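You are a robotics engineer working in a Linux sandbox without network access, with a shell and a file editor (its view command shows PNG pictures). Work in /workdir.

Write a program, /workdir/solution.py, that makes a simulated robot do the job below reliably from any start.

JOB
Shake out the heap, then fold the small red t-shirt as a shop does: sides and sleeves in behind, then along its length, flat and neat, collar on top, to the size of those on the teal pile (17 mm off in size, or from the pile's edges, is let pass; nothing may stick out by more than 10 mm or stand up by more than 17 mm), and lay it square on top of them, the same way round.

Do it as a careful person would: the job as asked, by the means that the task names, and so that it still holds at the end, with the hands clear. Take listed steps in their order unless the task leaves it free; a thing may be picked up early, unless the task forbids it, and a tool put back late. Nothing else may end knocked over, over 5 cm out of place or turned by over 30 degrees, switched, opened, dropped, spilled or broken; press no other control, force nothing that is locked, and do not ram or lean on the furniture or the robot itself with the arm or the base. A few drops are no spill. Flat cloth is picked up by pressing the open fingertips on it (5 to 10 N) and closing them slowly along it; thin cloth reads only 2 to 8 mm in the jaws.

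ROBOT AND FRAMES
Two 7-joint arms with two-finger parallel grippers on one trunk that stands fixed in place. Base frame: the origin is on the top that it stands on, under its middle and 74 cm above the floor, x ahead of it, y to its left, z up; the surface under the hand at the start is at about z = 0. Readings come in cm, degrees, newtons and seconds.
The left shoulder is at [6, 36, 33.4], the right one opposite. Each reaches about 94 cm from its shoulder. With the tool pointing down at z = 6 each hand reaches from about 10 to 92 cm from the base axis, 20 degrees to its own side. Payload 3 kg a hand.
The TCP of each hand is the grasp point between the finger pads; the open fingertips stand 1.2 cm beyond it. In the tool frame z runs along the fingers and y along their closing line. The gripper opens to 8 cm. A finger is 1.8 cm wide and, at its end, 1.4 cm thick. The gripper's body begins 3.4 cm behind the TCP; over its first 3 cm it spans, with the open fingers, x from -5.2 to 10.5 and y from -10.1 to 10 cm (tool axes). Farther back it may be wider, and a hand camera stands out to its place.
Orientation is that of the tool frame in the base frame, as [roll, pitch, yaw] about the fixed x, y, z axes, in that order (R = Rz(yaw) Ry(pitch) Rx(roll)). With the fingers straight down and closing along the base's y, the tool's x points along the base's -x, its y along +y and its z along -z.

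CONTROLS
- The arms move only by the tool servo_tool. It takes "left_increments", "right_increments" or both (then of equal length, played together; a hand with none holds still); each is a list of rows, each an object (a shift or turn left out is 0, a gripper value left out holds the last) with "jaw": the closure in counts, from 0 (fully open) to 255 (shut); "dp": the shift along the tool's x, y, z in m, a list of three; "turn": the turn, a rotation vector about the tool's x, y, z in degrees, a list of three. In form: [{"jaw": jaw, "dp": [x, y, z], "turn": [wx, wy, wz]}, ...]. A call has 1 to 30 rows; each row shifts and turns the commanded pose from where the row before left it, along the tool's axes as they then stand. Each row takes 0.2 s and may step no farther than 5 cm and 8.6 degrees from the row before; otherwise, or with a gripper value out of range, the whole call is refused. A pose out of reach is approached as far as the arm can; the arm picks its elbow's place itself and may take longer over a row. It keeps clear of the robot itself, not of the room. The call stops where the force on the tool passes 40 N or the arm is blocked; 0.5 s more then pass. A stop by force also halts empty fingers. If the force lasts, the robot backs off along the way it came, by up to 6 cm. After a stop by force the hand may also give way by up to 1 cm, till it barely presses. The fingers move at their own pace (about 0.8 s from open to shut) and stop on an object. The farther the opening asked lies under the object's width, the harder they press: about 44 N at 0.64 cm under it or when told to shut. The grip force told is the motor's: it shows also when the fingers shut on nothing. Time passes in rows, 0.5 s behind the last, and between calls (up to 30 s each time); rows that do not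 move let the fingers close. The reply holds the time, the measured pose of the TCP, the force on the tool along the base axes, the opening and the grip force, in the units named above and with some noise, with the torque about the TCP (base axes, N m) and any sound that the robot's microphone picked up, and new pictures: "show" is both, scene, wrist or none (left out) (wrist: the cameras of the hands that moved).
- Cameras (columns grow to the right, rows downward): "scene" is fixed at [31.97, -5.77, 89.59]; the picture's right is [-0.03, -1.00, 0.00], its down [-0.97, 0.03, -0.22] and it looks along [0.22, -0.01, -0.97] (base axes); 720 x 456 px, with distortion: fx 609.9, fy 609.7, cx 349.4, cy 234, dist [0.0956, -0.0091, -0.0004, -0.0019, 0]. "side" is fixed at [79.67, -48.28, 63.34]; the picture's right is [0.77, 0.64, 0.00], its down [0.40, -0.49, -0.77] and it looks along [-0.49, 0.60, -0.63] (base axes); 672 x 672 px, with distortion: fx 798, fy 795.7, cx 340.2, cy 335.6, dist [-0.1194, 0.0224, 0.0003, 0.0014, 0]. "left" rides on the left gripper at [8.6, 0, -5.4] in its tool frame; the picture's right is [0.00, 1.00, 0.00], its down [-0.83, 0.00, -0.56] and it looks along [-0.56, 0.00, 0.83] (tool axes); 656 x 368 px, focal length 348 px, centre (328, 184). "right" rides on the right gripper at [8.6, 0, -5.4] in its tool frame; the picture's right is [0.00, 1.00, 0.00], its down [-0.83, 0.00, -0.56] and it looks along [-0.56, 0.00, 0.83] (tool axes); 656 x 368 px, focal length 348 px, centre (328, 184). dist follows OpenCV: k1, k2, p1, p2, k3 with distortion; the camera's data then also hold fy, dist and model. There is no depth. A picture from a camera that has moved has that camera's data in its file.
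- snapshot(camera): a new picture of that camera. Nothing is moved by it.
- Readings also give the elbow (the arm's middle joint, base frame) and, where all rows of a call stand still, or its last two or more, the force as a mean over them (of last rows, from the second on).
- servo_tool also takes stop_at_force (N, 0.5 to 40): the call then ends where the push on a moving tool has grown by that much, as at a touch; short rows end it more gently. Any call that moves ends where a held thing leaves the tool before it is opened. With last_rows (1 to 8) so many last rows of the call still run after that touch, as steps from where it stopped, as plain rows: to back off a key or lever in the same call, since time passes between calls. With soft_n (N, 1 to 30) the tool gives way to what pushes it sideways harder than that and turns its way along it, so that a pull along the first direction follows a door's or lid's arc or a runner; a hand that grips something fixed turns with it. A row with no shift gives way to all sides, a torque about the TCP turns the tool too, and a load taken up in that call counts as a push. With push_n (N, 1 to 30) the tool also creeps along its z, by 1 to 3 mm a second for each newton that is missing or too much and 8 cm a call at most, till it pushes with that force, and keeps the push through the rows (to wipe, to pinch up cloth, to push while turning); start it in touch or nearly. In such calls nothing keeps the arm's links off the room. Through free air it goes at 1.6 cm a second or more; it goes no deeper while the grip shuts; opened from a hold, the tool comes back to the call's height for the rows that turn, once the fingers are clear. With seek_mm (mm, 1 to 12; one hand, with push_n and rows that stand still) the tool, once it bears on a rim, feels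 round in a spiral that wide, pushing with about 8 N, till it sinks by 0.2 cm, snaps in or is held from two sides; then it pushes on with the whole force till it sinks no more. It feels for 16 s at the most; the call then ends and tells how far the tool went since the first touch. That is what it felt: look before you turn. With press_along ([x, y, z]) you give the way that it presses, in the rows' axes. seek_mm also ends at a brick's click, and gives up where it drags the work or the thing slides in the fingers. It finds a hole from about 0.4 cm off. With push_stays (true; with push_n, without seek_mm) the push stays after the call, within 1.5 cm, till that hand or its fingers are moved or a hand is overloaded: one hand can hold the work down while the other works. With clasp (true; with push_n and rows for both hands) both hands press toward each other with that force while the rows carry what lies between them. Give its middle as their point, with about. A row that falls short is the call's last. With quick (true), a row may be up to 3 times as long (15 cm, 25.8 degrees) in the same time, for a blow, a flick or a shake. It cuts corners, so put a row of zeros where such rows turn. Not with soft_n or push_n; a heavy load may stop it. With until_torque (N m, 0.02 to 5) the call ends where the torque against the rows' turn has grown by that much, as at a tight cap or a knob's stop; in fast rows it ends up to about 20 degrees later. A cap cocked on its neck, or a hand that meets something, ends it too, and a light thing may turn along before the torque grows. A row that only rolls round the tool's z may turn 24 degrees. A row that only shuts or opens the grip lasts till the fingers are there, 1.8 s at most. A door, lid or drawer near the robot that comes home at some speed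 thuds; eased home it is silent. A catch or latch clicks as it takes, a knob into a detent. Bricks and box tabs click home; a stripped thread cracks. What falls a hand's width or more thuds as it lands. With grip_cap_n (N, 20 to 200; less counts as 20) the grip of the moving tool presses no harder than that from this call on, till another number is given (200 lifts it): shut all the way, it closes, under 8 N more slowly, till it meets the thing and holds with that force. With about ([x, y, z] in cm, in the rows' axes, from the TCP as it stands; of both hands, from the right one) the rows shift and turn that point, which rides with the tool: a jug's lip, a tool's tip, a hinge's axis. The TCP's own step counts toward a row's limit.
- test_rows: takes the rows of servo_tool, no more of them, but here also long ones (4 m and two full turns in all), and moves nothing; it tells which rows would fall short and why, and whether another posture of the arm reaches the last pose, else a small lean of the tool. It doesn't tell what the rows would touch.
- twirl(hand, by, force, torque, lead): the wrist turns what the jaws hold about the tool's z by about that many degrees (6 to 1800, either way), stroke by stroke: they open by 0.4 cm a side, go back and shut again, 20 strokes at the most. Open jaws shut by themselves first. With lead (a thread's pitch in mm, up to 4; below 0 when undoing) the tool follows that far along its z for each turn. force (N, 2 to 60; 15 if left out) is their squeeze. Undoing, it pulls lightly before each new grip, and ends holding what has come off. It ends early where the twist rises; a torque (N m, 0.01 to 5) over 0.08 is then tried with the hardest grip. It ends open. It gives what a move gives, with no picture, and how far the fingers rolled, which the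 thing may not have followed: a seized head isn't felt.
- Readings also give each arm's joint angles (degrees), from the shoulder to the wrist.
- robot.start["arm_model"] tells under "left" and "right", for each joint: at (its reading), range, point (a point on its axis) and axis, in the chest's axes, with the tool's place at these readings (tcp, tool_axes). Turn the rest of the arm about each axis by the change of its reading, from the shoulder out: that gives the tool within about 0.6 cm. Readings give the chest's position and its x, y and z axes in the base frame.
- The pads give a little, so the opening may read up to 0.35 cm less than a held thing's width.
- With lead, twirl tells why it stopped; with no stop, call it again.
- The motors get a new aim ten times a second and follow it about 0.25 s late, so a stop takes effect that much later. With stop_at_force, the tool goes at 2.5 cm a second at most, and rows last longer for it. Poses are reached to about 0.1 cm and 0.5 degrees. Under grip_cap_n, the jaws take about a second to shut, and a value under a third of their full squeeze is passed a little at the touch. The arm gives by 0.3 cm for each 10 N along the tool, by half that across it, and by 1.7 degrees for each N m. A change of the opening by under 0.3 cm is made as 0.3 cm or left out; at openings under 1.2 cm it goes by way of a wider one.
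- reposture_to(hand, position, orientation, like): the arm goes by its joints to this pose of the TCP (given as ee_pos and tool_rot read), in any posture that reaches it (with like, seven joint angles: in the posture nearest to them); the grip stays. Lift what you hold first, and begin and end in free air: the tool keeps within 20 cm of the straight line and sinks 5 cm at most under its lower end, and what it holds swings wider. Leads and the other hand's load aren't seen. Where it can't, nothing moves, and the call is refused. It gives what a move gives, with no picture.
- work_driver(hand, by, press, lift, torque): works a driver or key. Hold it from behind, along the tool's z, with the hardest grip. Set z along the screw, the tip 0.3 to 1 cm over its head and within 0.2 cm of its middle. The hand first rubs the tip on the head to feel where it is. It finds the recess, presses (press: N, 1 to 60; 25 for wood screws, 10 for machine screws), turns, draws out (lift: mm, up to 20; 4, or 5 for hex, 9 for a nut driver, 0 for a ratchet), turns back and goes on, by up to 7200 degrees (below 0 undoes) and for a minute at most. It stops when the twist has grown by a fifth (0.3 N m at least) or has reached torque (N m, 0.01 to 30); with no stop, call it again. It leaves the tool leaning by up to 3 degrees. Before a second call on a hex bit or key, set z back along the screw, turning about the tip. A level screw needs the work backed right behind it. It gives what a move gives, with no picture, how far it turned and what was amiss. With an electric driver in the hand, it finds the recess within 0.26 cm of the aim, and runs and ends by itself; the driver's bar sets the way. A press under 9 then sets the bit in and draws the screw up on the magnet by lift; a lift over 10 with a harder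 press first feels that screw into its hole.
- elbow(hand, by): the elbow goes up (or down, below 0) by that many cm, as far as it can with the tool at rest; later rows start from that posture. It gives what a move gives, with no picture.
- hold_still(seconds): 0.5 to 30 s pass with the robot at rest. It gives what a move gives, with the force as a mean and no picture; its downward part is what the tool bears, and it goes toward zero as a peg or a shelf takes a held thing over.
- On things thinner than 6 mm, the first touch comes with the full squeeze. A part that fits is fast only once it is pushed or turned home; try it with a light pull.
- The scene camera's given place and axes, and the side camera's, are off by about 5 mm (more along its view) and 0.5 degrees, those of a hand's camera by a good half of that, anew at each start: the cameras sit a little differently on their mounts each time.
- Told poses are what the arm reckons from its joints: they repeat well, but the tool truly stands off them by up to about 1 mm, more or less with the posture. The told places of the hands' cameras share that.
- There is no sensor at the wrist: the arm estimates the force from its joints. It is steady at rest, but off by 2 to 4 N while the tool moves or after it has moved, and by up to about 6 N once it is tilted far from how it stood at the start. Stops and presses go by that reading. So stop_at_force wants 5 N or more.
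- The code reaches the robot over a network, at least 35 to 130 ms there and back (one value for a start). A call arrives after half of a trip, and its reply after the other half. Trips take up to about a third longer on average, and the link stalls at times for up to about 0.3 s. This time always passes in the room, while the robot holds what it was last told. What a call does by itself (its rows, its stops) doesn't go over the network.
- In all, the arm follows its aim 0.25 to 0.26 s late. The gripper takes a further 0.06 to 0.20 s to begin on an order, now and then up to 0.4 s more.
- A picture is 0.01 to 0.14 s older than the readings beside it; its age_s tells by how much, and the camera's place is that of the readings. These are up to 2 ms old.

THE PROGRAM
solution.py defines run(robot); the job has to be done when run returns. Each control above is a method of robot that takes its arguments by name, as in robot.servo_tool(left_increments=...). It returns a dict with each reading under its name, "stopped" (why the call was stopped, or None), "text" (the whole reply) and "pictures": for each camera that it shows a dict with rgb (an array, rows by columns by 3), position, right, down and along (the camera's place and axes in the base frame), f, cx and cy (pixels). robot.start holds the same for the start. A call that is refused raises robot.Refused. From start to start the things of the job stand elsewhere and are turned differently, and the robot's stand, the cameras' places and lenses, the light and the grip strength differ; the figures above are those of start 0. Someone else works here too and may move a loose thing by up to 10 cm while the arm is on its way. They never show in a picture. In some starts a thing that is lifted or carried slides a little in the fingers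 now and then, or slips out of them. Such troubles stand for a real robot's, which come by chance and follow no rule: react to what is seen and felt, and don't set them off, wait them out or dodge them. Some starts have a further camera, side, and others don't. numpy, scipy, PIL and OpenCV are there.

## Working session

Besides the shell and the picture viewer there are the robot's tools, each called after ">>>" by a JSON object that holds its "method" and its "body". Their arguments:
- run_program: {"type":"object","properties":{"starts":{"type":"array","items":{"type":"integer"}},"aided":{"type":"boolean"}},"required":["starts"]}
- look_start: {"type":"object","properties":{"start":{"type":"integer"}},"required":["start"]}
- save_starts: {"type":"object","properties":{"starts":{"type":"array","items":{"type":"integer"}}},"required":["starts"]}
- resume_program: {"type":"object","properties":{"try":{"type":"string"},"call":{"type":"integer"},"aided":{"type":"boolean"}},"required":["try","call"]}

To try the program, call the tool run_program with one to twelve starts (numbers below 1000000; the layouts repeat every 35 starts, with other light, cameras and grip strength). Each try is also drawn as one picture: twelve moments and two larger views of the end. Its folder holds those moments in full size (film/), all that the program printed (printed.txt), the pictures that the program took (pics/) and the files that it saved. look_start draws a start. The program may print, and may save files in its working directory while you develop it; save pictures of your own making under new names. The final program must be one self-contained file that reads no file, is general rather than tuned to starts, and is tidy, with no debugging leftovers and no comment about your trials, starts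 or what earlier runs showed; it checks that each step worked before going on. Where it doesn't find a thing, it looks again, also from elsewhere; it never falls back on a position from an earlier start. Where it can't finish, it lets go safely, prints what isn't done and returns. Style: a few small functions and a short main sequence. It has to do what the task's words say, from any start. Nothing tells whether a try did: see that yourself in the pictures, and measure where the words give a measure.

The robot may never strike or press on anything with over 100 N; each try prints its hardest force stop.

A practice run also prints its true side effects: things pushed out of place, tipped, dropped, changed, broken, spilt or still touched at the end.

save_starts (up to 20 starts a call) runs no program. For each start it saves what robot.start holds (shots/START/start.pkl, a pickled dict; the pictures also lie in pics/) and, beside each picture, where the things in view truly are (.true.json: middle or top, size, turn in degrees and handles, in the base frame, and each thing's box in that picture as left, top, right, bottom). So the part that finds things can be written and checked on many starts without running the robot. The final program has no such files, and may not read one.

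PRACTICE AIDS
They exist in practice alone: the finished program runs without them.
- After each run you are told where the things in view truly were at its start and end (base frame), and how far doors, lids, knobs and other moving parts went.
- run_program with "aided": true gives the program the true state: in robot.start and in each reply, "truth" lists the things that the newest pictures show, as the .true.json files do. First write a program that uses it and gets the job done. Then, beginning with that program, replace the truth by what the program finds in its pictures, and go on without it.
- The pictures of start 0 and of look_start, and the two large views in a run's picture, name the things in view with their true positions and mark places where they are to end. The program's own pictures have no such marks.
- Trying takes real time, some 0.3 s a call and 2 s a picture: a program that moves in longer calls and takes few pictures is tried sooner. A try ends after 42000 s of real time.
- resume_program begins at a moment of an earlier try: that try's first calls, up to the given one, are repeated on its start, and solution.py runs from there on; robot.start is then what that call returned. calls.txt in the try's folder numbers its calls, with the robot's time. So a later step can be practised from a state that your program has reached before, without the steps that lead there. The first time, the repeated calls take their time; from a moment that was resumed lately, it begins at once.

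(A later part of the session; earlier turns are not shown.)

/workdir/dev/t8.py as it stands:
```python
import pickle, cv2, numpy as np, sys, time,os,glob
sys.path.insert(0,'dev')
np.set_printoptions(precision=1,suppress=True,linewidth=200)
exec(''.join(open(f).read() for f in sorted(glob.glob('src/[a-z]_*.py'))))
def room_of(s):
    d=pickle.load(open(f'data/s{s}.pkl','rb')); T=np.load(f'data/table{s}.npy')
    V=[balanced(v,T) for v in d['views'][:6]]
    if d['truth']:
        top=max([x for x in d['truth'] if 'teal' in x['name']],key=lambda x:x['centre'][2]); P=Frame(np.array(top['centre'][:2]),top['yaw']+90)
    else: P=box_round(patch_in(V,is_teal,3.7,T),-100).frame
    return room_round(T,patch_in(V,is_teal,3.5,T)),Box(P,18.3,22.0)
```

```bash
cd /workdir; cat src/g_*.py; cat dev/hooks.py dev/devlog.py dev/e29.py
```

```text
# ---------------------------------------------------------------- the steps of the job

Plans = namedtuple("Plans", "spread regrip fold")


def promise(lay, plans):
    """The merit of a lay together with the last one, which has to turn the shirt over so that its sleeves fall outward."""
    return min(lay.merit, plans.fold[1 - lay.next_way].merit) + 0.05 * lay.merit


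def next_hem_lay(picks, face_down, plans):
    """The way to pick the hem and the lay to put it down; changing the way turns the shirt over."""
    options = [(min(picks[1 - lay.way] + 1, lay.merit) + 0.6, 1 - lay.way, lay) for lay in plans.fold if not face_down]
    options += [(min(picks[way] + 1, promise(lay, plans)), way, lay) for lay in plans.regrip for way in BOTH
                if face_down in (None, way != lay.way)]
    return max(options, key=lambda option: option[0] + 0.01 * option[2].merit)[1:]


def lies_face_down(rig, room, frame, mask):
    collar = Frame(frame.at((0, bounds_of(mask, frame)[1, 1])), frame.angle)
    pictures = opposite_views(rig, room, np.r_[collar.at((0, -5)), 0], frame.angle, 32, 15)
    contrast = neckline_contrast(pictures, collar)
    note("neck", pictures, frame=tuple(collar), value=contrast)
    return facing_hook(frame, contrast < 1.2)


def look_at_spread(rig, room, frame):
    """The frame and mask of the shirt that was just laid, and how far its sleeves reach out; None for that if it is askew."""
    pictures, mask = close_look(rig, room, frame, (23, 0.3), 62)
    frame = fitted(mask, frame, BODY)
    spans = np.array([side * cuff_of(mask, frame, side)[0] for side in SIDES])
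    note("flat", pictures, mask=mask, frame=tuple(frame), value=(misfit_of(mask, frame, BODY), spans))
    return frame, mask, spans if misfit_of(mask, frame, BODY) < 1.2 else None


def smooth_sleeves(rig, room, frame, mask, spans):
    """Stroke out the sleeves that lie folded over, and look again."""
    stuck = np.zeros(2, bool)
    for _ in range(2):
        short, before = (spans < FULL_SPAN) & ~stuck, spans
        if short.any():
            for side in SIDES[short]:
                stroke_sleeve(rig, room, frame, side)
            frame, mask, spans = look_at_spread(rig, room, frame)
            if spans is None:
                break
            stuck = spans < before + 0.5
    return frame, mask, spans


def shake_out(rig, room, plans):
    """Shake the shirt and lay it until it lies flat and face down where it can be folded; returns its frame and mask."""
    face_down, spread = None, max(plans.spread, key=lambda lay: promise(lay, plans))
    for _ in range(ROUNDS):
        pictures = [balanced(picture, room.table) for picture in survey(rig, room)]
        mask = red_patch(pictures, room.table)
        hem, width, misfit = find_hem(mask)
        note("survey", pictures, mask=mask, value=(misfit, width))
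        paths, picks = eased(pick_paths(hem, width / 2 - HEM_INSET), room) if misfit < 2 else (None, np.zeros(2))
        if room.pile_depth[mask].max() > 4 or picks.max() < -1.5:
            fetch(rig, room, mask)
            face_down = None
        elif paths is None:
            spread_by_tips(rig, room, mask, spread)
            face_down = None
        else:
            way, lay = next_hem_lay(picks, face_down, plans)
            note("hem", None, value=(picks, way, lay.way, lay.next_way, lay.frame))
            if not pinch(rig, room, paths[way, 0], 3.2, direction(hem.angle)):
                continue
            rig.go(paths[way, 1:])
            shake_and_lay(rig, room, lay, 2 * (way != lay.way))
            frame, mask, spans = look_at_spread(rig, room, lay.frame)
            if spans is None:
                face_down = None if face_down is None else face_down == (way == lay.way)
                continue
            face_down = lies_face_down(rig, room, frame, mask)
            frame, mask, spans = smooth_sleeves(rig, room, frame, mask, spans)
            if face_down and lay.next_way is None and spans is not None and spans.min() > LEAST_SPAN:
                return frame, mask
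    raise Trouble("the shirt does not come to lie flat")


ROUNDS, THICK, FULL_SPAN, LEAST_SPAN, SHORTER = 8, 1.5, 22.2, 19, 0.7


def fold_side(rig, room, frame, mask, side, width):
    """Fold one side and its sleeve in over the back; returns the new mask."""
    thickness = THICK + np.array([0.6 * (side < 0), 0])  # the second sleeve comes to lie on the first
    for bite in (2.2, 2.6, 3.0):
        hem = edge_of(mask, frame, (side * 12, 10), (0, -1))[1]
        corner = edge_of(mask, frame, (0, hem + 2.5), (side, 0))
        grips = np.array([cuff_of(mask, frame, side) - (side * (bite + 0.6), 1), corner - (side * bite, 1.1)])
        path = best_of(side_fold_paths(frame, side, grips, width, thickness[:, None, None]), room)
        folded = fold_over(rig, room, path, direction(frame.angle - 90 * side), bite + 1.2)
        pictures, mask = close_look(rig, room, frame, (21, 0.5), 60)
        if folded:
            break
    edges = np.array([edge_of(mask, frame, (0, v), (side, 0))[0] for v in (4, 12, 20, 28, 36)])
    note("side", pictures, mask=mask, frame=tuple(frame), value=edges)
    require(np.abs(side * edges - width / 2).max() < 3.5, "a side is not folded in straight")
    return mask


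def fold_length(rig, room, frame, mask, pile):
    """Fold the hem up to the collar; returns the frame of the fold and the packet's length."""
    for bite in (2.4, 2.8, 3.2):
        frame, _ = centred(mask, frame, np.arange(4, 38, 3))
        grips = np.array([edge_of(mask, frame, (side * GRIP_HALF, 10), (0, -1)) + (0, bite) for side in SIDES])
        crease = bounds_of(mask, frame)[1, 1] - pile.length + SHORTER
        path = best_of(length_fold_paths(frame, grips, crease - CREASE), room)
        if fold_over(rig, room, path, direction(frame.angle), bite + 1.2):
            break
        _, mask = close_look(rig, room, frame, (21, 0.5), 60)
    pictures, mask = close_look(rig, room, frame, (crease + pile.length / 2, 1.2), 42)
    frame, widths = centred(mask, frame, crease + np.linspace(0.15, 0.75, 7) * pile.length)
    start, end = bounds_of(mask, frame)[:, 1]
    note("length", pictures, mask=mask, frame=tuple(frame), value=(widths, start - crease, end - start))
    require(max(abs(widths.max() - pile.width), abs(end - start - pile.length)) < 2.5, "the packet has the wrong size")
    return Frame(frame.at((0, start)), frame.angle), end - start


CREASE = 1.3


def stack(rig, room, fold, length, pile, bite=3.0):
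    """Take the packet by its fold and lay it on the pile, collar up."""
    (lift, lifting), (put, putting) = (eased(paths, room) for paths in transfer_paths(fold, bite, length, pile))
    way = np.minimum(lifting, putting).argmax()
    require(any(pinch(rig, room, lift[way, 0], bite + 1.5, direction(fold.angle), 2.2, down_to=0.95) for _ in range(2)),
            "the fingers do not get hold of the packet")
    probe(rig, "pinched")
    rig.go(lift[way, 1:], step=2)
    rig.travel(put[way, 0], room, length + 6, step=2)
    probe(rig, "over")
    rig.check_hold()
    rig.go(put[way, 1:], step=1.6)
    rig.check_hold()
    probe(rig, "put")
    let_go(rig, -direction(pile.frame.angle), 0, 3)


def check_stack(rig, room, pile):
    """Measure the shirt on the pile against what is let pass."""
    pictures, mask = close_look(rig, room, pile.frame, (0, PILE_TOP + 1.2), 42)
    bounds, edges = bounds_of(mask, pile.frame), edges_of(mask, pile.frame)
    off = bounds - np.outer((-0.5, 0.5), np.add(pile[1:], ROUNDING))
    teal, bump = patch_in(pictures, is_teal, PILE_TOP - 1, room.table), unevenness(pictures, mask, pile.frame)
    note("pile", pictures, mask=mask, frame=tuple(pile.frame), value=(bounds[1] - bounds[0], edges[1] - edges[0], off.ravel(), np.abs(bounds - edges).ravel(), bump))
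    require(area(teal & (depth_in(mask) < -2.5)) < 4 and np.abs(off).max() < 1.7, "the shirt is not square on the pile")
    require(np.abs(off[1] - off[0]).max() < 1.7, "the shirt is not of the pile's size")
    require((np.abs(bounds - edges) < [[1, 1], [1, 1 + COLLAR_TIPS]]).all(), "a part of the shirt sticks out")
    require(bump < 1.6, "a part of the shirt stands up")


ROUNDING, COLLAR_TIPS = 0.5, 0.7


def flatten(rig, room, pile):
    """Pat the shirt on the pile down."""
    pat(rig, room, pile.frame, [(8, 7), (8, -9), (4, -9), (4, 7), (-4, 7), (-4, -9), (-8, -9), (-8, 7)], PILE_TOP + 1.5)


def look_round(rig):
    """Find the table and the pile, and take the red shirt off the pile if it hides it."""
    for aside in (0, 8, -4):
        pictures = survey(rig, EMPTY_ROOM, aside)
        table = find_table(pictures)
        pictures = [balanced(picture, table) for picture in pictures]
        teal, red = (patch_in(pictures, test, 3.5, table) for test in (is_teal, is_red))
        if area(red) > 60:
            if area(teal) > 320 or (area(teal) > 200 and depth_in(teal)[red].max() < -3):
                return room_round(table, teal)
            fetch(rig, room_round(table, cv2.dilate(np.uint8(teal | red), np.ones((5, 5)))), red)
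    raise Trouble("the red shirt and the pile are not both in view")


def fold_and_stack(rig, room):
    pile = look_at_pile(rig, room)
    plans = Plans(lays_to_spread(room), *lays_by_hem(pile, room))
    plans = plan_hook(room, pile, plans)
    frame, mask = shake_out(rig, room, plans)
    for side in SIDES:
        mask = fold_side(rig, room, frame, mask, side, pile.width)
    fold, length = fold_length(rig, room, frame, mask, pile)
    pile = look_at_pile(rig, room)
    stack(rig, room, fold, length, pile)
    flatten(rig, room, pile)
    check_stack(rig, room, pile)


def set_down(rig, room):
    """Put whatever the hands still hold on the table, and take them clear of it."""
    here = rig.station()
    hands = tuple(hand for hand in BOTH if 0.08 < rig.now[NAMES[hand] + "_finger_gap"] < 1.5)
    if hands and here[hands, 2].min() > 14 and room.table is not None:
        with suppress(Trouble):
            rig.go(eased(moved(here, free_spot(room) - here[hands, :2].mean(0), 14)[None], room)[0], hands=hands[:1] if norm(here[0, :2] - here[1, :2]) > 50 else BOTH, step=3)
    if hands:
        let_go(rig, np.zeros(2), 0, 4, hands)


def run(robot):
    rig = Rig(robot)
    for _ in range(ATTEMPTS):
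        room = EMPTY_ROOM
        try:
            room = look_round(rig)
            fold_and_stack(rig, room)
            print("The red shirt lies folded on the pile.")
            return
        except (Trouble, robot.Refused) as trouble:
            print("Setback:", trouble)
            note("setback", None, value=str(trouble))
            set_down(rig, room)
    print("Not done: the red shirt does not lie neatly folded on the pile.")


ATTEMPTS = 4
RIG = None
def fmt(v):
    if isinstance(v, (list, tuple, np.ndarray)): return '[' + ' '.join(fmt(x) for x in v) + ']'
    return ('%.2f' % v).rstrip('0').rstrip('.') if isinstance(v, (float, np.floating)) else str(v)
def note(tag, pictures, value=None, **kw):
    if pictures: save(RIG, tag, pictures, value=value, **kw)
    log('NOTE', tag, RIG.robot.n, fmt(value), 'top', (RIG.robot.things.get('red') or {}).get('top_z') if pictures else '')
def truth_down(frame):
    c = frame.local(np.array(RIG.robot.things['red']['own_corners'])[:, :2]); return bool(c[0, 0] < c[1, 0])
def facing_hook(frame, said):
    if 'red' in RIG.robot.things and said != truth_down(frame): log('NOTE FACING WRONG'); return not said
    return said
def plan_hook(room, pile, plans):
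    pickle.dump(dict(room=tuple(room), pile=(tuple(pile.frame), pile.width, pile.length)), open('room.pkl', 'wb'))
    log('PILE', fmt(pile)); log('PLAN', fmt([l[:4] for p in plans for l in p])); return plans
def probe(rig, tag, cams=('left', 'right')):
    if 'red' not in rig.robot.things: return
    for c in cams: rig.robot.snapshot(camera=c)
    s = rig.station(); fr = Frame(s[:, :2].mean(0), heading(s[0, :2] - s[1, :2]) - 90); t = rig.robot.things['red']
    P = np.array(t['own_corners'] + [t['neck']])
    log('NOTE', tag, rig.robot.n, 'z', fmt(s[:, 2]), 'tilt', fmt(norm(s[:, 4:]).round()), fmt(np.c_[fr.local(P[:, :2]), P[:, 2]].round(1)))


# ---- dev
import pickle, time
LOG = open('log.txt', 'w')
def log(*a): print(*a, file=LOG, flush=True)
np.set_printoptions(precision=2, suppress=True, linewidth=200)
class Spy:
    def __init__(s, robot): s.r = robot; s.start = robot.start; s.n = 0; s.truth = robot.start.get('truth') or []; s.Refused = robot.Refused; s.clock = 0; s.saved = 0; s.things = {}
    def __getattr__(s, name):
        def call(**kw):
            t = time.time(); s.n += 1
            try: r = getattr(s.r, name)(**kw)
            except s.Refused as e: log('REFUSED', s.n, name, kw.get('hand'), np.round(kw.get('position', 0), 1), e); raise
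            for x in r.get('truth') or []:
                if 'red' in x['name']: s.things['red'] = x
            if 'left_ee_pos' in r and name != 'test_rows':
                g = Rig(s); g.now = r; s.clock = r['clock']
                log(f"#{s.n} real {time.time()-t:.0f} clk {r['clock']}", *[f"{h[0]} {g.pose(i).round(1).tolist()} F{r[h+'_force']} g{r[h+'_finger_gap']}" for i, h in enumerate(NAMES)],
                    str(r['stopped'])[:60], [k for k in kw if 'incr' not in k], len(kw.get('left_increments') or kw.get('right_increments') or []), name[:5],
                    'J', *[np.rint(r[h + '_joint angles']).astype(int).tolist() for h in NAMES], 'E', *[np.rint(r[h + '_elbow']).astype(int).tolist() for h in NAMES])
            return r
        return call
def small(p): return dict(p, rgb=p['rgb'].astype(np.float16) if p['rgb'].dtype != np.uint8 else p['rgb'])
def save(rig, tag, pictures, **kw):
    s = rig.robot
    pickle.dump(dict(kw, tag=tag, n=s.n, clock=s.clock, truth=s.things.get('red'), pictures=[small(p) for p in pictures]), open(f'look{s.saved:02d}.pkl', 'wb')); s.saved += 1
    log('LOOK', s.saved - 1, tag, 'call', s.n, s.things.get('red'))
import os
def claim():
    for k in range(1000):
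        try: os.mkdir(f'/workdir/dev/claims/{k}'); return k
        except FileExistsError: pass
def restore(run, look):
    r = pickle.load(open(f'/workdir/runs/{run}/room.pkl', 'rb')); pickle.dump(r, open('room.pkl', 'wb'))
    d = pickle.load(open(f'/workdir/runs/{run}/look{look:02d}.pkl', 'rb'))
    return Room(*r['room']), Box(Frame(*r['pile'][0]), *r['pile'][1:]), Frame(*d['frame']), d.get('mask')
def which(rig, table):
    """the entry of table {(run, call): ...} whose logged pose equals the present one"""
    import re
    best = []
    for (run, call) in table:
        lines = [l for l in open(f'/workdir/runs/{run}/log.txt') if l.startswith('#') and int(l.split()[0][1:]) <= call]
        p = np.array([eval(x) for x in re.findall(r' [lr] (\[[^\]]*\])', lines[-1])])
        best.append((np.abs(p - rig.station())[:, :3].sum(), run, call))
    log('WHICH', sorted(best)); return min(best)[1:]
def looker(rig, room):
    def look(tag, frame, v, distance=55, z=0.3):
        pictures, mask = close_look(rig, room, frame, v, distance, z); save(rig, tag, pictures, mask=mask, frame=tuple(frame))
        t = rig.robot.things.get('red') or {}; print(tag, rig.robot.n, t.get('lies_open'), t.get('top_z'), end='; '); return mask
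    return look
main = run
def run(robot):
    rig = Rig(Spy(robot))
    try: experiment(rig)
    except Trouble as e: print('TROUBLE', rig.robot.n, e); log('TROUBLE', e, rig.now['text'])
def experiment(rig):
    global RIG, TAPER, ROUNDS, ATTEMPTS
    RIG = rig; k = claim(); ATTEMPTS = 2; ROUNDS = 6
    TAPER = ((0.2, 0.5), (0.4, 0.8))[k % 2]
    log('NOTE PARAMS', TAPER)
    main(rig.robot)
```

```bash
cd /workdir; python dev/n.py 029 | cut -c1-260; cat dev/n.py dev/v.py dev/t9.py dev/ed.py
```

```text
107 (0.4, 0.8) S2.9 S0.9 H54:1>0F(17,-2,-30) f0.7/24/24 dn side91 side105 LEN120 19.5x20.9 
   PILE154 [[20.53 23.8] [20 22.4] [-0.74 0.23 0.77 1.4] [0.22 0.35 0.32 1.05] 1.9] top 7.5
   !!154 a part of the shirt stands up
   S2.7 S1.8 H230:1>0F(17,-2,-30) f10.1/16/19 S0.8 H260:1>0F(17,-2,-30) f0.3/23/24 UP S0.6 H295:0>1F(47,-30,120) f0.3/19/24 dn f0.4/20/24 side341 side355 LEN370 18.4x21.5 !!383 out of reach
109 (0.4, 0.8) S3.1 !!37 out of reach
   S2.9 !!78 the cloth slipped out of the fingers
110 (0.4, 0.8) S2.6 S0.8 H54:1>0F(25,0,-40) f0.5/20/20 dn f0.3/22/21 f0.3/22/21 !!102 stopped in row 4 (left hand): the fo
   S0.5 H132:0>1>1(52,2,-120) f0.9/21/18 UP f0.3/21/19 f0.3/21/23 S0.5 H191:1>0F(20,-5,-30) f0.3/21/20 dn f0.3/22/25 f0.3/22/25 side250 !!253 out of reach
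111 (0.2, 0.5) S2.4 S1.0 H54:1>0F(20,-5,-30) f0.5/22/24 dn f0.5/22/24 side99 !!102 out of reach
   S1.4 H132:0>1>1(52,2,-110) f6.8/18/17 S1.2 H163:1>0F(20,-5,-30) f4.2/16/18 S1.3 H193:0>1>1(52,2,-110) f4.2/14/20 S1.2 H223:1>0F(20,-5,-30) f1.9/17/17 S1.3 H253:0>1>1(52,2,-110) f1.6/18/18 S1.2 H283:1>0F(20,-5,-30) f0.9/17/18 dn f1.1/17/19 f0.8/17/20 !!333 t
112 (0.2, 0.5) S2.9 S0.9 H55:1>0F(17,-2,-30) f0.7/24/23 dn side92 side106 LEN122 19.2x20.8 
   PILE156 [[21 23.09] [20.15 21.95] [-1.05 0.36 1.05 0.95] [0.35 0.34 0.5 0.79] 0.6] top 7.5
   !!156 the shirt is not of the pile's size
   S2.5 S1.9 H231:1>0F(17,-2,-30) f3.8/16/18 S1.6 H261:1>0F(17,-2,-30) f7.8/21/20 S1.4 H291:0>1F(47,-30,120) f5.8/22/20 S1.5 H322:0>1>1(47,10,-110) !!332 the arms find no way to the next pla
114 (0.2, 0.5) S2.9 S0.8 H54:1>0F(17,-2,-30) f0.7/24/21 dn f0.7/24/25 side100 !!103 out of reach
   S1.2 H133:0>1F(45,12,-110) f3.9/15/18 S1.3 H164:1>0F(17,-2,-30) f2.1/22/16 S1.1 H194:0>1F(45,12,-110) f3.6/19/20 S1.3 H224:1>0F(17,-2,-30) f0.8/22/20 dn f0.9/23/20 f0.9/23/20 side285 side299 LEN314 18.3x21.9 
   PILE348 [[20.02 25.63] [19.3 24.05] [-0.54 -0.69 0.43 2.27] [0.36 0.12 0.36 1.47] 1.5] top 8.3
   !!348 the shirt is not square on the pile
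117 (0.4, 0.8) S2.9 S2.8 S2.7 S2.7 S0.9 H114:1>0F(20,2,-10) f0.4/22/20 dn f0.3/23/21 side165 side179 LEN194 18.3x21.1 !!229 the red shirt is not in view
   S2.5 S1.9 H285:1>0F(20,2,-10) f3.2/13/18 S2.1 S1.9 H340:1>0F(20,2,-10) f2.7/17/14 S1.5 H370:1>0F(20,2,-10) f10.4/15/25 S0.6 H400:0>1F(50,-27,120) f0.3/20/25 UP f0.3/21/25 f0.3/21/25 !!442 the shirt does not come to lie flat
120 (0.4, 0.8) S3.0 S1.0 H55:1>0F(17,-2,-30) f0.8/24/20 dn f0.7/24/21 f0.5/25/25 side112 side126 !!133 out of reach
   S1.9 H163:0>1F(47,-30,120) f15.3/13/-0 S1.7 H194:1>0F(17,-2,-30) f12.9/19/12 S2.0 H224:0>1F(47,-30,120) f9.6/13/18 S1.9 H255:1>0F(17,-2,-30) f3.4/18/16 S1.8 H285:0>1F(47,-30,120) f4.7/15/20 S1.5 H316:1>0F(17,-2,-30) f3.7/17/18 !!334 the shirt does not come 
121 (0.2, 0.5) !!12 the arms have no room for the next m
   S3.2 S0.8 H66:1>0F(30,-22,10) f1.1/20/20 dn f0.5/20/21 f0.6/20/20 side131 !!131 a side is not folded in straight
130 (0.2, 0.5) S2.9 S0.8 H54:1>0F(15,-5,-10) f0.7/23/20 dn f0.7/23/21 f0.7/23/22 side109 !!112 out of reach
   S1.3 H142:0>1F(47,10,-120) !!154 the arms find no way to the next pla
134 (0.2, 0.5) S2.9 S1.7 H54:0>1F(50,-22,110) f1.1/21/23 UP f0.5/20/24 S0.7 H98:0>1F(50,-22,110) f1.9/17/20 S0.5 H131:1>0>0(30,-25,70) f0.5/20/19 UP f0.6/25/20 S0.8 H181:0>1F(50,-22,110) f0.6/18/21 dn f0.5/20/22 f0.5/24/22 side243 side257 LEN272 18.7x21.9 !!28
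   S3.0 S1.7 H341:0>1F(47,-22,110) f9.3/14/6 S1.7 H371:1>0F(20,2,-10) f10.8/7/15 S1.6 H401:0>1F(47,-22,110) f8.2/17/11 S1.9 H432:1>0F(20,2,-10) f7.2/14/26 S1.1 H462:0>1F(47,-22,110) !!464 stopped (right hand): the force on t
136 (0.4, 0.8) S2.8 S0.8 H54:1>0F(17,-5,0) f0.5/23/22 dn f0.4/23/25 side99 side113 LEN128 18.9x21.2 
   PILE162 [[20.11 23.58] [19.4 22.35] [-0.56 0.51 0.42 1.61] [0.61 0.09 0.11 1.14] 0.6] top 7.5
"""n.py RUN [starts] : compact notes"""
import sys,glob,re
for f in sorted(glob.glob(f'/workdir/runs/{sys.argv[1]}_start*/log.txt')):
    s=f.split('start')[1].split('/')[0]
    if sys.argv[2:] and s not in sys.argv[2:]: continue
    o=[]
    for l in open(f):
        if not l.startswith('NOTE'): continue
        w=l.split(); t=w[1]; x=[float(v) for v in re.findall(r'-?\d+\.?\d*',' '.join(w[3:]).split(' top')[0])]
        if t=='survey': o.append('S%.1f'%(x[0] if len(x)>1 else 9))
        elif t=='hem': o.append('H%s:%d>%d%s(%d,%d,%d)'%(w[2],x[2],x[3],'F' if 'None' in l else '>%d'%x[4],*x[-3:]))
        elif t=='flat': o.append('f%.1f/%.0f/%.0f'%tuple(x[:3]))
        elif t=='neck': o.append('UP' if x[0]>1.2 else 'dn')
        elif t=='side': o.append('side%s'%w[2])
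        elif t=='length': o.append('LEN%s %.1fx%.1f'%(w[2],max(x[:7]),x[-1]))
        elif t=='pile': o.append('\n   PILE'+' '.join(w[2:])+'\n  ')
        elif t=='setback': o.append('!!%s %s\n  '%(w[2],' '.join(w[3:-1]).replace('a move was cut short: ','')[:36]))
        elif t in('PARAMS','FACING'): o.append(' '.join(w[2:]))
    print(s,' '.join(o).strip())
"""v.py RUN starts... [--tags a,b] : top views of saved looks in the shirt's frame"""
import pickle, sys, glob, cv2, numpy as np
exec(''.join(open(f).read() for f in sorted(glob.glob('/workdir/src/[a-z]_*.py'))))
np.set_printoptions(precision=1,suppress=True,linewidth=200)
def load(f):
    d=pickle.load(open(f,'rb'))
    for p in d['pictures']: p['rgb']=p['rgb'].astype(np.float32)
    return d
def top(d,S=7,u=(-28,28),v=(-8,46),z=0.3,which=None,mark=True):
    fr=Frame(*d['frame']) if 'frame' in d else Frame(MAP_XY[d['mask']].mean(0)-(19,0),0)
    uv=np.stack(np.meshgrid(np.arange(u[1],u[0],-1/S),np.arange(v[1],v[0],-1/S)),-1); xy=fr.at(uv)
    im=np.zeros(xy.shape[:2]+(3,)); w=np.zeros(xy.shape[:2])-1e9
    for i,p in enumerate(d['pictures']):
        if which is not None and i!=which: continue
        c,seen=sample(p,xy,z); q=np.where(seen,-norm(xy-p['position'][:2])*(len(d['pictures'])>2)-i*0.01,-1e8); m=q>w; im[m]=c[m]; w[m]=q[m]
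    im=np.clip(im*np.array([215,200,170]),0,255).astype(np.uint8)[:,:,::-1].copy()
    px=lambda q:(int((u[1]-q[0])*S),int((v[1]-q[1])*S))
    t=d['truth']
    if t and mark:
        for i,c in enumerate(t['own_corners']+[t['neck']]):
            cv2.circle(im,px(fr.local(np.array(c[:2]))),3,[(255,0,0),(255,255,0),(0,255,0),(0,255,255),(255,255,255)][i],-1)
    return im
def sheet(ims,n,out='/workdir/viz/a.jpg'):
    ims=ims+[ims[0]*0]*(-len(ims)%n)
    cv2.imwrite(out,np.vstack([np.hstack(ims[i:i+n]) for i in range(0,len(ims),n)]),[1,88])
if __name__=='__main__':
    a=[x for x in sys.argv[1:] if '=' not in x]; o=dict(x.split('=') for x in sys.argv[1:] if '=' in x)
    ims=[]
    for s in a[1:]:
        for f in sorted(glob.glob(f'/workdir/runs/{a[0]}_start{s}/look*.pkl')):
            d=load(f)
            if 'tags' in o and not any(d['tag'].startswith(t) for t in o['tags'].split(',')): continue
            im=top(d,float(o.get('S',7)),eval(o.get('u','(-28,28)')),eval(o.get('v','(-8,46)')),float(o.get('z',0.3)),mark='nomark' not in o)
            cv2.putText(im,f"{s}/{f[-6:-4]} {d['tag']} {d['truth'] and d['truth']['lies_open']}",(3,14),0,0.5,(0,0,0),1); ims.append(im)
    sheet(ims,int(o.get('n',4)))
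exec(open('dev/t8.py').read())
for s in map(int,sys.argv[1:]):
    room,pile=room_of(s); t=time.time()
    (R,F),S=lays_by_hem(pile,room),lays_to_spread(room)
    pickle.dump([(l.merit,tuple(l.frame),l.way) for l in F],open(f'data/plans{s}.pkl','wb'))
    put=merits_of(transfer_paths(pile.frame,3,22,pile)[1],room)
    print('%2d'%s,'%2.0fs'%(time.time()-t),' / '.join('%3.0f %3.0f %4.0f: %4.1f'%(*l.frame.origin,l.frame.angle,l.merit) for l in F),'| regrip',np.array([l.merit for l in R]),'spread',np.array([l.merit for l in S]),'put',put,flush=True)
def sub(f,a,b):
    f='/workdir/src/'+[x for x in __import__('os').listdir('/workdir/src') if x.startswith(f)][0]
    s=open(f).read(); assert s.count(a)==1,(f,a,s.count(a)); open(f,'w').write(s.replace(a,b))
def fun(f,name,new):
    """replace a top-level function"""
    import re
    f='/workdir/src/'+[x for x in __import__('os').listdir('/workdir/src') if x.startswith(f)][0]
    s=open(f).read(); m=re.search(r'^def %s\(.*?(?=\n\n\n|\n*\Z)'%name,s,re.S|re.M); assert m,name
    rest=s[m.end():]
    open(f,'w').write(s[:m.start()]+(new.strip('\n')+rest if new.strip() else rest.lstrip('\n')))
```

```bash
cd /workdir; cat dev/t26.py; cat dev/t8.py; cat dev/fk.py | head -60; cat dev/l.sh
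```

```text
exec(open('/workdir/dev/fk.py').read())
A=[];prev=None
for n,P,J,l in states('runs/02[89]_*/log.txt'):
    for h in BOTH:
        b,m=arm_at(h,P[h],EMPTY_ROOM); w=fk(h,J[h])[5][:3,3]
        col=norm(b[9:,None,:2]-COLUMNS[:,:2])-BALL_RADII[9:,None]
        ax=tool_axes(P[h]); top=P[h,:3]-HAND_LENGTH*ax[2]; span=norm(top+WRIST_OFFSET*square_to(ax[2],SHOULDERS[h]+(0,0,15)-top)-SHOULDERS[h])
        A.append(dict(n=n,h=h,own=col[:,h].min(),other=col[:,1-h].min(),ob=9+col[:,1-h].argmin(),mid=col[:,2].min(),span=span,J=J[h],rep='repos' in l,z=P[h,2],stop='near' in l or 'blocked' in l,jump=prev and 'repos' not in l and abs(J[h][2]-prev[h][2])))
    prev=J
for k in ('own','other','mid'):
    seen=set(); o=[]
    for a in sorted(A,key=lambda a:a[k]):
        key=a['n'].split('#')[0]
        if key in seen: continue
        seen.add(key); o.append('%s h%d %.1f z%.0f%s'%(a['n'],a['h'],a[k],a['z'],' b%d'%a['ob'] if k=='other' else ''))
    print(k,o[:10])
R=np.array([(a['span'],abs(a['J'][2]),a['J'][3]) for a in A if a['rep']])
for lo in range(21,36,1):
    m=(R[:,0]>=lo)&(R[:,0]<lo+1)
    if m.any(): print(lo,m.sum(),np.percentile(R[m,1],(50,90)),np.median(R[m,2]),end=' | ')
print(); print([(a['n'],a['h'],a['jump']) for a in A if a['jump'] and a['jump']>55])
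import pickle, cv2, numpy as np, sys, time,os,glob
sys.path.insert(0,'dev')
np.set_printoptions(precision=1,suppress=True,linewidth=200)
exec(''.join(open(f).read() for f in sorted(glob.glob('src/[a-z]_*.py'))))
def room_of(s):
    d=pickle.load(open(f'data/s{s}.pkl','rb')); T=np.load(f'data/table{s}.npy')
    V=[balanced(v,T) for v in d['views'][:6]]
    if d['truth']:
        top=max([x for x in d['truth'] if 'teal' in x['name']],key=lambda x:x['centre'][2]); P=Frame(np.array(top['centre'][:2]),top['yaw']+90)
    else: P=box_round(patch_in(V,is_teal,3.7,T),-100).frame
    return room_round(T,patch_in(V,is_teal,3.5,T)),Box(P,18.3,22.0)
exec(open('/workdir/dev/v.py').read().split("if __name__")[0])
import re
DH=[(0,33.3,0),(0,0,-90),(0,31.6,90),(8.25,0,90),(-8.25,38.4,-90),(0,0,90),(8.8,0,90)]
SPH={1:[(0,-7,0,6),(0,-3,0,6),(0,0,-12,6),(0,0,-17,6),(0,-4,-6,6)],2:[(0,0,3,6),(0,0,7,6),(0,-12,0,6),(0,-17,0,6),(0,-6,4,6)],3:[(0,0,-6,5),(0,0,-10,6),(8,6,0,5.5),(8,2,0,5.5)],4:[(0,0,2,5.5),(0,0,6,5.5),(-8,9.5,0,6),(-8,6,0,5.5)],
5:[(0,5.5,0,5),(0,8,0,5),(0,0,-22,6),(0,5,-18,5),(0,8,-14,3),(0,8.5,-11,3),(0,9,-8,3),(0,9.5,-5,3)],6:[(0,0,0,5),(8.5,3.5,0,5),(8.5,-1,0,4.8)],7:[(0,0,7,4.6)]}
def fk(h,J):
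    q=np.array(J,float)*((-1,1,-1,-1,-1,1,-1) if h==0 else (1,1,1,-1,1,1,1)); q[5]=180-J[5]
    T=np.eye(4); T[:3,3]=(6,36*SIDES[h],0.1); out=[]
    for (a,d,al),t in zip(DH,np.radians(q)):
        al=np.radians(al); c,s,ca,sa=np.cos(t),np.sin(t),np.cos(al),np.sin(al)
        T=T@np.array([[c,-s,0,a],[s*ca,c*ca,-sa,-d*sa],[s*sa,c*sa,ca,d*ca],[0,0,0,1]]); out.append(T)
    return out
def spheres(h,J,pose,mirror=(1,1)):
    T=fk(h,J); S=[]
    for k,v in SPH.items():
        for x in v:
            p=np.array(x[:3],float); p[2 if k in (2,4,6) else 1]*=mirror[h]; S.append(np.r_[T[k-1][:3,:3]@p+T[k-1][:3,3],x[3],k])
    ax=tool_axes(pose)
    for x in [(0,y,z,3) for y in (-7,-3,3,7) for z in (-7.5,-10)]+[(8.6,0,-7,2.6)]: S.append(np.r_[pose[:3]+np.array(x[:3])@ax,x[3],8])
    return np.array(S)
def states(pat='runs/01[79]_*/log.txt'):
    for f in sorted(glob.glob(pat)):
        for l in open(f):
            if l.startswith('#') and ' J ' in l:
                P=np.array([eval(x) for x in re.findall(r' [lr] (\[[^\]]*\])',l)]); J=[eval(x) for x in re.findall(r'\[[^\]]*\]',l.split(' J ')[1])]
                yield f[5:8]+'/'+f[14:-8]+l.split()[0],P,J,l
def gap(P,J,mirror=(1,1)):
    a,b=(spheres(h,J[h],P[h],mirror) for h in BOTH); D=norm(a[:,None,:3]-b[:,:3])-a[:,None,3]-b[:,3]; i,j=np.unravel_index(D.argmin(),D.shape); return D.min(),int(a[i,4]),int(b[j,4])
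def azim(h,J,P):
    T=fk(h,J); w=T[5][:3,3]; top=T[6][:3,3]; return wrap(heading(w-top)-heading(SHOULDERS[h]-top)),norm(w-SHOULDERS[h])
#!/bin/sh
# l.sh RUN start from to [J]
awk -v a=$3 -v b=$4 '/^#/{n=substr($1,2)+0; if(n>=a&&n<=b)print}' /workdir/runs/$1_start$2/log.txt | sed -e 's/real [0-9]* //; s/, /,/g; s/\.0\([],]\)/\1/g; s/-0\([],]\)/0\1/g; s/None //; s/\[\] //' -e "s/\['hand','position','orientation','like'\] 0 //" | if [ -z "$5" ]; then sed 's/ J .*//'; else cat; fi
```

```bash
cd /workdir; sh dev/l.sh 029 111 99 103 J; sh dev/l.sh 029 114 100 103 J;  sh dev/l.sh 029 130 109 112 J; cat dev/fake.py
```

```text
#100 clk 212.9 l [18.1,-17.7,16,-31.2,-0.2,-0.1] F[1.2,-1,-0.7] g2.43 r [45.4,-50.4,31.9,45.1,0,0] F[1,-0.6,0.2] g2.39 repos J [89,14,-12,127,5,40,43] [-20,-22,0,142,0,60,-65] E [8,21,62] [2,-35,66]
#101 clk 215.6 l [18.1,-17.7,16,-31.2,-0.1,0] F[1.1,-1.1,-0.6] g2.43 r [40.5,-40,15.9,149.1,-4.7,2.5] F[-0.3,-1.6,1.5] g2.39 repos J [89,14,-12,127,5,40,43] [24,-18,-34,161,-12,39,-148] E [8,21,62] [5,-41,66]
#102 clk 216.6 l [15.2,-17.7,9.2,-31.2,-0.1,0] F[-0.8,-0.5,0] g3.46 r [37.5,-40,8.6,149,-4,2.7] F[-0.3,-0.5,1.8] g3.38 4 servo J [90,21,-9,128,7,31,44] [28,-6,-38,168,-4,21,-155] E [7,17,60] [11,-39,66]
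#103 clk 217.8 l [17.5,-14.3,18,-30.8,0.3,-0.1] F[-0.2,-1,-1.2] g3.46 r [39.8,-36.7,18,149,-4,2.5] F[-1.4,-1.3,0.5] g3.38 3 servo J [88,6,-11,133,2,40,45] [25,-23,-30,163,-13,42,-142] E [8,25,64] [2,-42,65]
#101 clk 235.5 l [44.8,-17.4,49.8,-208.5,6.9,-3.9] F[0.3,-1.5,2] g2.39 r [38,-37.8,16,151.3,-12.2,6.8] F[1.4,-2.3,1.3] g2.38 repos J [54,15,2,74,-4,84,-153] [-20,-16,15,160,13,49,-167] E [15,23,62] [6,-34,66]
#102 clk 240.8 l [15.4,-15.9,16,-28.7,-8.6,4.6] F[0.5,-1.8,0] g2.39 r [38,-37.8,16,151.2,-12.2,6.8] F[1.5,-2.3,1.4] g2.38 repos J [78,13,0,126,10,48,42] [-20,-16,15,160,13,49,-166] E [9,21,62] [6,-34,66]
#103 clk 242.4 l [10.8,-15.8,5,-28.7,-8.8,4.8] F[-0.7,-1,0.8] g3.38 r [32.8,-37.8,0.9,151.2,-12.2,6.8] F[0.5,0.9,0.2] g3.37 4 servo J [80,26,4,128,12,33,44] [-18,12,13,167,12,14,-168] E [9,15,58] [20,-39,63]
#110 clk 250.8 l [24.5,-6.3,49.8,-9.5,-7.8,1.1] F[-0.3,-1.2,-0.6] g2.37 r [46.7,-30.7,16,171,-0.1,-0.2] F[1.2,-1.4,0.8] g2.37 repos J [72,-14,-8,107,5,91,55] [15,-7,-8,154,-2,33,-162] E [7,36,66] [11,-36,66]
#111 clk 252.7 l [17.9,-19.2,16,-9.1,0.1,0] F[-0.2,-2,0.3] g2.37 r [46.7,-30.7,16,170.8,0,-0.2] F[1.3,-1.4,1] g2.37 repos J [75,16,3,124,-1,41,70] [15,-7,-8,154,-2,33,-162] E [10,20,62] [11,-36,66]
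#112 clk 253.7 l [15.5,-19.1,10.5,-9.1,0,0] F[1.4,-0.5,0.1] g3.36 r [43.7,-30.7,8.7,170.8,0,0.3] F[0.4,0.7,1.1] g3.36 4 servo J [79,21,2,125,-1,33,72] [15,2,-7,160,2,18,-164] E [10,17,60] [16,-34,65]
"""Kinematic stand-in that replays saved pictures: catches coding errors before a run."""
import sys,pickle,os,numpy as np
from scipy.spatial.transform import Rotation
class Fake:
    class Refused(Exception): pass
    def __init__(s,k):
        s.start=pickle.load(open(f'/workdir/shots/{k}/start.pkl','rb')); s.d=pickle.load(open(f'/workdir/data/s{k}.pkl','rb')); s.start['truth']=s.d['start']
        s.now={k:v for k,v in s.start.items() if k!='pictures'}
    def servo_tool(s,**kw):
        r=dict(s.now); r['stopped']=None
        for h in ('left','right'):
            p=np.array(r[h+'_ee_pos'],float); R=Rotation.from_euler('xyz',r[h+'_tool_rot'],degrees=True); rows=kw.get(h+'_increments',[]); assert len(rows)<=30
            for row in rows:
                k=3 if kw.get('quick') else 1
                assert np.linalg.norm(row['dp'])<=0.05*k and np.linalg.norm(row['turn'])<=8.6*k,(row,np.linalg.norm(row['turn']))
                p=p+R.apply(row['dp'])*100; R=R*Rotation.from_rotvec(row['turn'],degrees=True)
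                if 'jaw' in row: r[h+'_finger_gap']=max(8*(1-row['jaw']/255),0.3)
                if 'stop_at_force' in kw and p[2]<5.9 and p[1]>5 and len(kw)==2 and r[h+'_finger_gap']<1: r['stopped']='touch'; break
            r[h+'_ee_pos']=p.tolist(); r[h+'_tool_rot']=R.as_euler('xyz',degrees=True).tolist()
        r['clock']=round(r['clock']+0.5+0.2*len(kw.get('left_increments') or kw.get('right_increments')),1); s.now=r; return r
    def reposture_to(s,hand,position,orientation,like):
        s.now=dict(s.now,stopped=None,**{hand+'_ee_pos':position,hand+'_tool_rot':orientation}); return s.now
    def elbow(s,hand,by): return s.now
    def hold_still(s,seconds): return s.now
    def snapshot(s,camera):
        p=np.array(s.now[camera+'_ee_pos']); R=Rotation.from_euler('xyz',s.now[camera+'_tool_rot'],degrees=True)
        c=p+R.apply([8.6,0,-5.4]); a=R.apply([-0.56,0,0.83])
        return dict(pictures={camera:min(s.d['views'],key=lambda v:np.linalg.norm(v['position']-c)+30*np.linalg.norm(v['along']-a))},truth=s.d['start'])
os.chdir('/tmp'); G={}; exec(compile(open('/workdir/solution.py').read(),'/workdir/solution.py','exec'),G)
if sys.argv[1]=='all':
    def L(f):
        d=pickle.load(open(f'/workdir/runs/{f}.pkl','rb'))
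        for p in d['pictures']: p['rgb']=p['rgb'].astype(np.float32)
        return d
    sv=G['survey']; n=[0]
    def survey(rig,room,aside=0):
        r=sv(rig,room); n[0]+=1
        return r if n[0]<3 else [dict(p,rgb=p['rgb']*np.float32([200,176,140])-4) for p in L('012_start11/look00')['pictures']]
    G['survey']=survey; seq=iter(['012_start11/look01','016_start11/look01','016_start11/look03','016_start11/look04','016_start11/look05'])
    def close_look(*a):
        fr=sys._getframe(1); n=fr.f_code.co_name
        f={'look_at_spread':'012_start11/look01','fold_length':'016_start11/look04','check_stack':'016_start11/look05'}.get(n) or ('016_start11/look04' if a[4]<50 else '016_start11/look01' if fr.f_locals.get('side')==1 else '016_start11/look03')
        d=L(f); return d['pictures'],d['mask']
    G['close_look']=close_look; ov=G['opposite_views']
    G['opposite_views']=lambda rig,room,t,a,d,s: L('012_start11/look02')['pictures'] if d==32 else ov(rig,room,t,a,d,s)
    G['next_hem_lay']=lambda p,f,plans:(0,plans.fold[0]._replace(frame=G['Frame'](*L('012_start11/look01')['frame']))); G['facing_hook']=lambda f,s:True; G['LEAST_SPAN']=10; sys.argv=['','11']
for k in sys.argv[1:]: G['run'](Fake(int(k))); print()
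```

```bash
cd /workdir; python dev/t26.py; python dev/lay.py $(seq 0 34); cat dev/lay.py; ls viz
```

```text
own ['028/101#151 h0 6.2 z49', '028/72#186 h1 10.7 z40', '029/130#66 h1 11.9 z9', '028/86#134 h1 12.6 z1', '029/111#65 h1 12.8 z1', '028/84#39 h0 12.9 z47', '028/78#39 h0 12.9 z47', '028/100#118 h1 13.0 z40', '029/136#66 h1 13.0 z9', '029/110#202 h1 13.2 z1']
other ['029/130#112 h0 9.4 z10 b15', '028/82#143 h0 9.5 z16 b15', '029/111#102 h0 9.9 z9 b15', '029/114#103 h0 10.0 z5 b15', '029/110#253 h0 10.1 z8 b15', '029/112#42 h0 10.2 z2 b15', '029/120#115 h0 10.2 z2 b15', '029/134#143 h0 10.3 z1 b15', '029/107#41 h0 10.4 z3 b15', '028/101#42 h0 11.1 z9 b15']
mid ['028/78#67 h1 3.0 z1', '029/120#42 h0 3.2 z9', '029/114#303 h1 3.4 z0', '029/112#86 h0 3.5 z10', '029/107#85 h0 3.7 z10', '029/134#233 h0 3.8 z0', '028/70#66 h1 4.4 z9', '028/87#66 h1 4.4 z9', '028/75#104 h0 4.7 z0', '028/72#62 h0 4.7 z40']
23 1 [22. 22.] 169.0 | 24 4 [37.  40.1] 166.0 | 25 42 [32. 38.] 166.0 | 26 68 [32. 38.] 164.0 | 27 69 [29. 36.] 162.0 | 28 54 [31.5 41.1] 161.0 | 29 30 [12.5 31.1] 159.0 | 30 27 [18.  48.4] 157.0 | 31 17 [21.  39.4] 156.0 | 32 13 [ 8.  16.4] 154.0 | 33 13 [15.  28.4] 152.0 | 34 22 [ 5. 14.] 150.0 | 35 20 [ 4.  17.2] 148.5 | 
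[('028/101#97', 1, 65), ('028/78#136', 0, 136), ('028/84#63', 0, 68), ('029/107#135', 0, 115), ('029/107#383', 0, 66), ('029/111#144', 0, 57), ('029/111#264', 0, 73), ('029/112#137', 0, 108), ('029/112#272', 0, 61), ('029/114#41', 0, 70), ('029/114#329', 0, 64), ('029/117#297', 1, 64), ('029/120#129', 0, 163), ('029/134#279', 0, 56), ('029/134#285', 0, 61), ('029/136#40', 1, 58), ('029/136#116', 0, 76), ('029/136#143', 0, 74)]
"""lay.py : sheet of all layouts with table, pile and planned frames"""
exec(open('dev/t8.py').read())
ims=[]
for s in map(int,sys.argv[1:]):
    room,pile=room_of(s); im=np.full(room.table.shape+(3,),70,np.uint8); im[room.table]=(150,190,210); im[room.pile_depth>1.2]=(130,130,0)
    px=lambda p:tuple(((np.asarray(p)-MAP_ORIGIN)/CELL).astype(int)[::-1].tolist())
    for c in COLUMNS: cv2.circle(im,px(c[:2]),int(c[2]/CELL),(255,255,255),-1)
    cv2.arrowedLine(im,px(pile.frame.at((0,-8))),px(pile.frame.at((0,10))),(255,255,255),5,tipLength=0.3)
    f=f'data/plans{s}.pkl'
    if os.path.exists(f):
        for (m,fr,w),col in zip(pickle.load(open(f,'rb')),((0,0,255),(255,0,0))):
            cv2.polylines(im,[np.array([px(p) for p in Frame(*fr).at(SHIRT)])],True,col,4)
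    im=cv2.resize(im[::-1,::-1],None,fx=0.3,fy=0.3,interpolation=cv2.INTER_AREA); cv2.putText(im,str(s),(3,16),0,0.6,(0,255,255),2); ims.append(im)
n=6; ims+=[ims[0]*0]*(-len(ims)%n); cv2.imwrite('viz/a.jpg',np.vstack([np.hstack(ims[i:i+n]) for i in range(0,len(ims),n)]))
a.jpg
b.jpg
c.jpg
starts0.jpg
starts1.jpg
tops.jpgTraceback (most recent call last):
  File "/workdir/dev/lay.py", line 5, in <module>
    room,pile=room_of(s); im=np.full(room.table.shape+(3,),70,np.uint8); im[room.table]=(150,190,210); im[room.pile_depth>1.2]=(130,130,0)
              ~~~~~~~^^^
  File "<string>", line 6, in room_of
FileNotFoundError: [Errno 2] No such file or directory: 'data/s33.pkl'
```

```bash
cd /workdir; ls data | tr '\n' ' '; python dev/lay.py $(seq 0 32) 34 2>&1 | tail -1
```

```text
plans0.pkl plans1.pkl plans10.pkl plans11.pkl plans12.pkl plans13.pkl plans14.pkl plans15.pkl plans16.pkl plans17.pkl plans18.pkl plans19.pkl plans2.pkl plans20.pkl plans21.pkl plans22.pkl plans23.pkl plans24.pkl plans25.pkl plans26.pkl plans27.pkl plans28.pkl plans29.pkl plans3.pkl plans30.pkl plans31.pkl plans32.pkl plans34.pkl plans4.pkl plans5.pkl plans6.pkl plans7.pkl plans8.pkl plans9.pkl s0.pkl s1.pkl s10.pkl s11.pkl s12.pkl s13.pkl s14.pkl s15.pkl s16.pkl s17.pkl s18.pkl s19.pkl s2.pkl s20.pkl s21.pkl s22.pkl s23.pkl s24.pkl s25.pkl s26.pkl s27.pkl s28.pkl s29.pkl s3.pkl s30.pkl s31.pkl s32.pkl s34.pkl s4.pkl s5.pkl s6.pkl s7.pkl s8.pkl s9.pkl table0.npy table1.npy table10.npy table11.npy table12.npy table13.npy table14.npy table15.npy table16.npy table17.npy table18.npy table19.npy table2.npy table20.npy table21.npy table22.npy table23.npy table24.npy table25.npy table26.npy table27.npy table28.npy table29.npy table3.npy table30.npy table31.npy table32.npy table34.npy table4.npy table5.npy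 table6.npy table7.npy table8.npy table9.npy tables.pkl 
```

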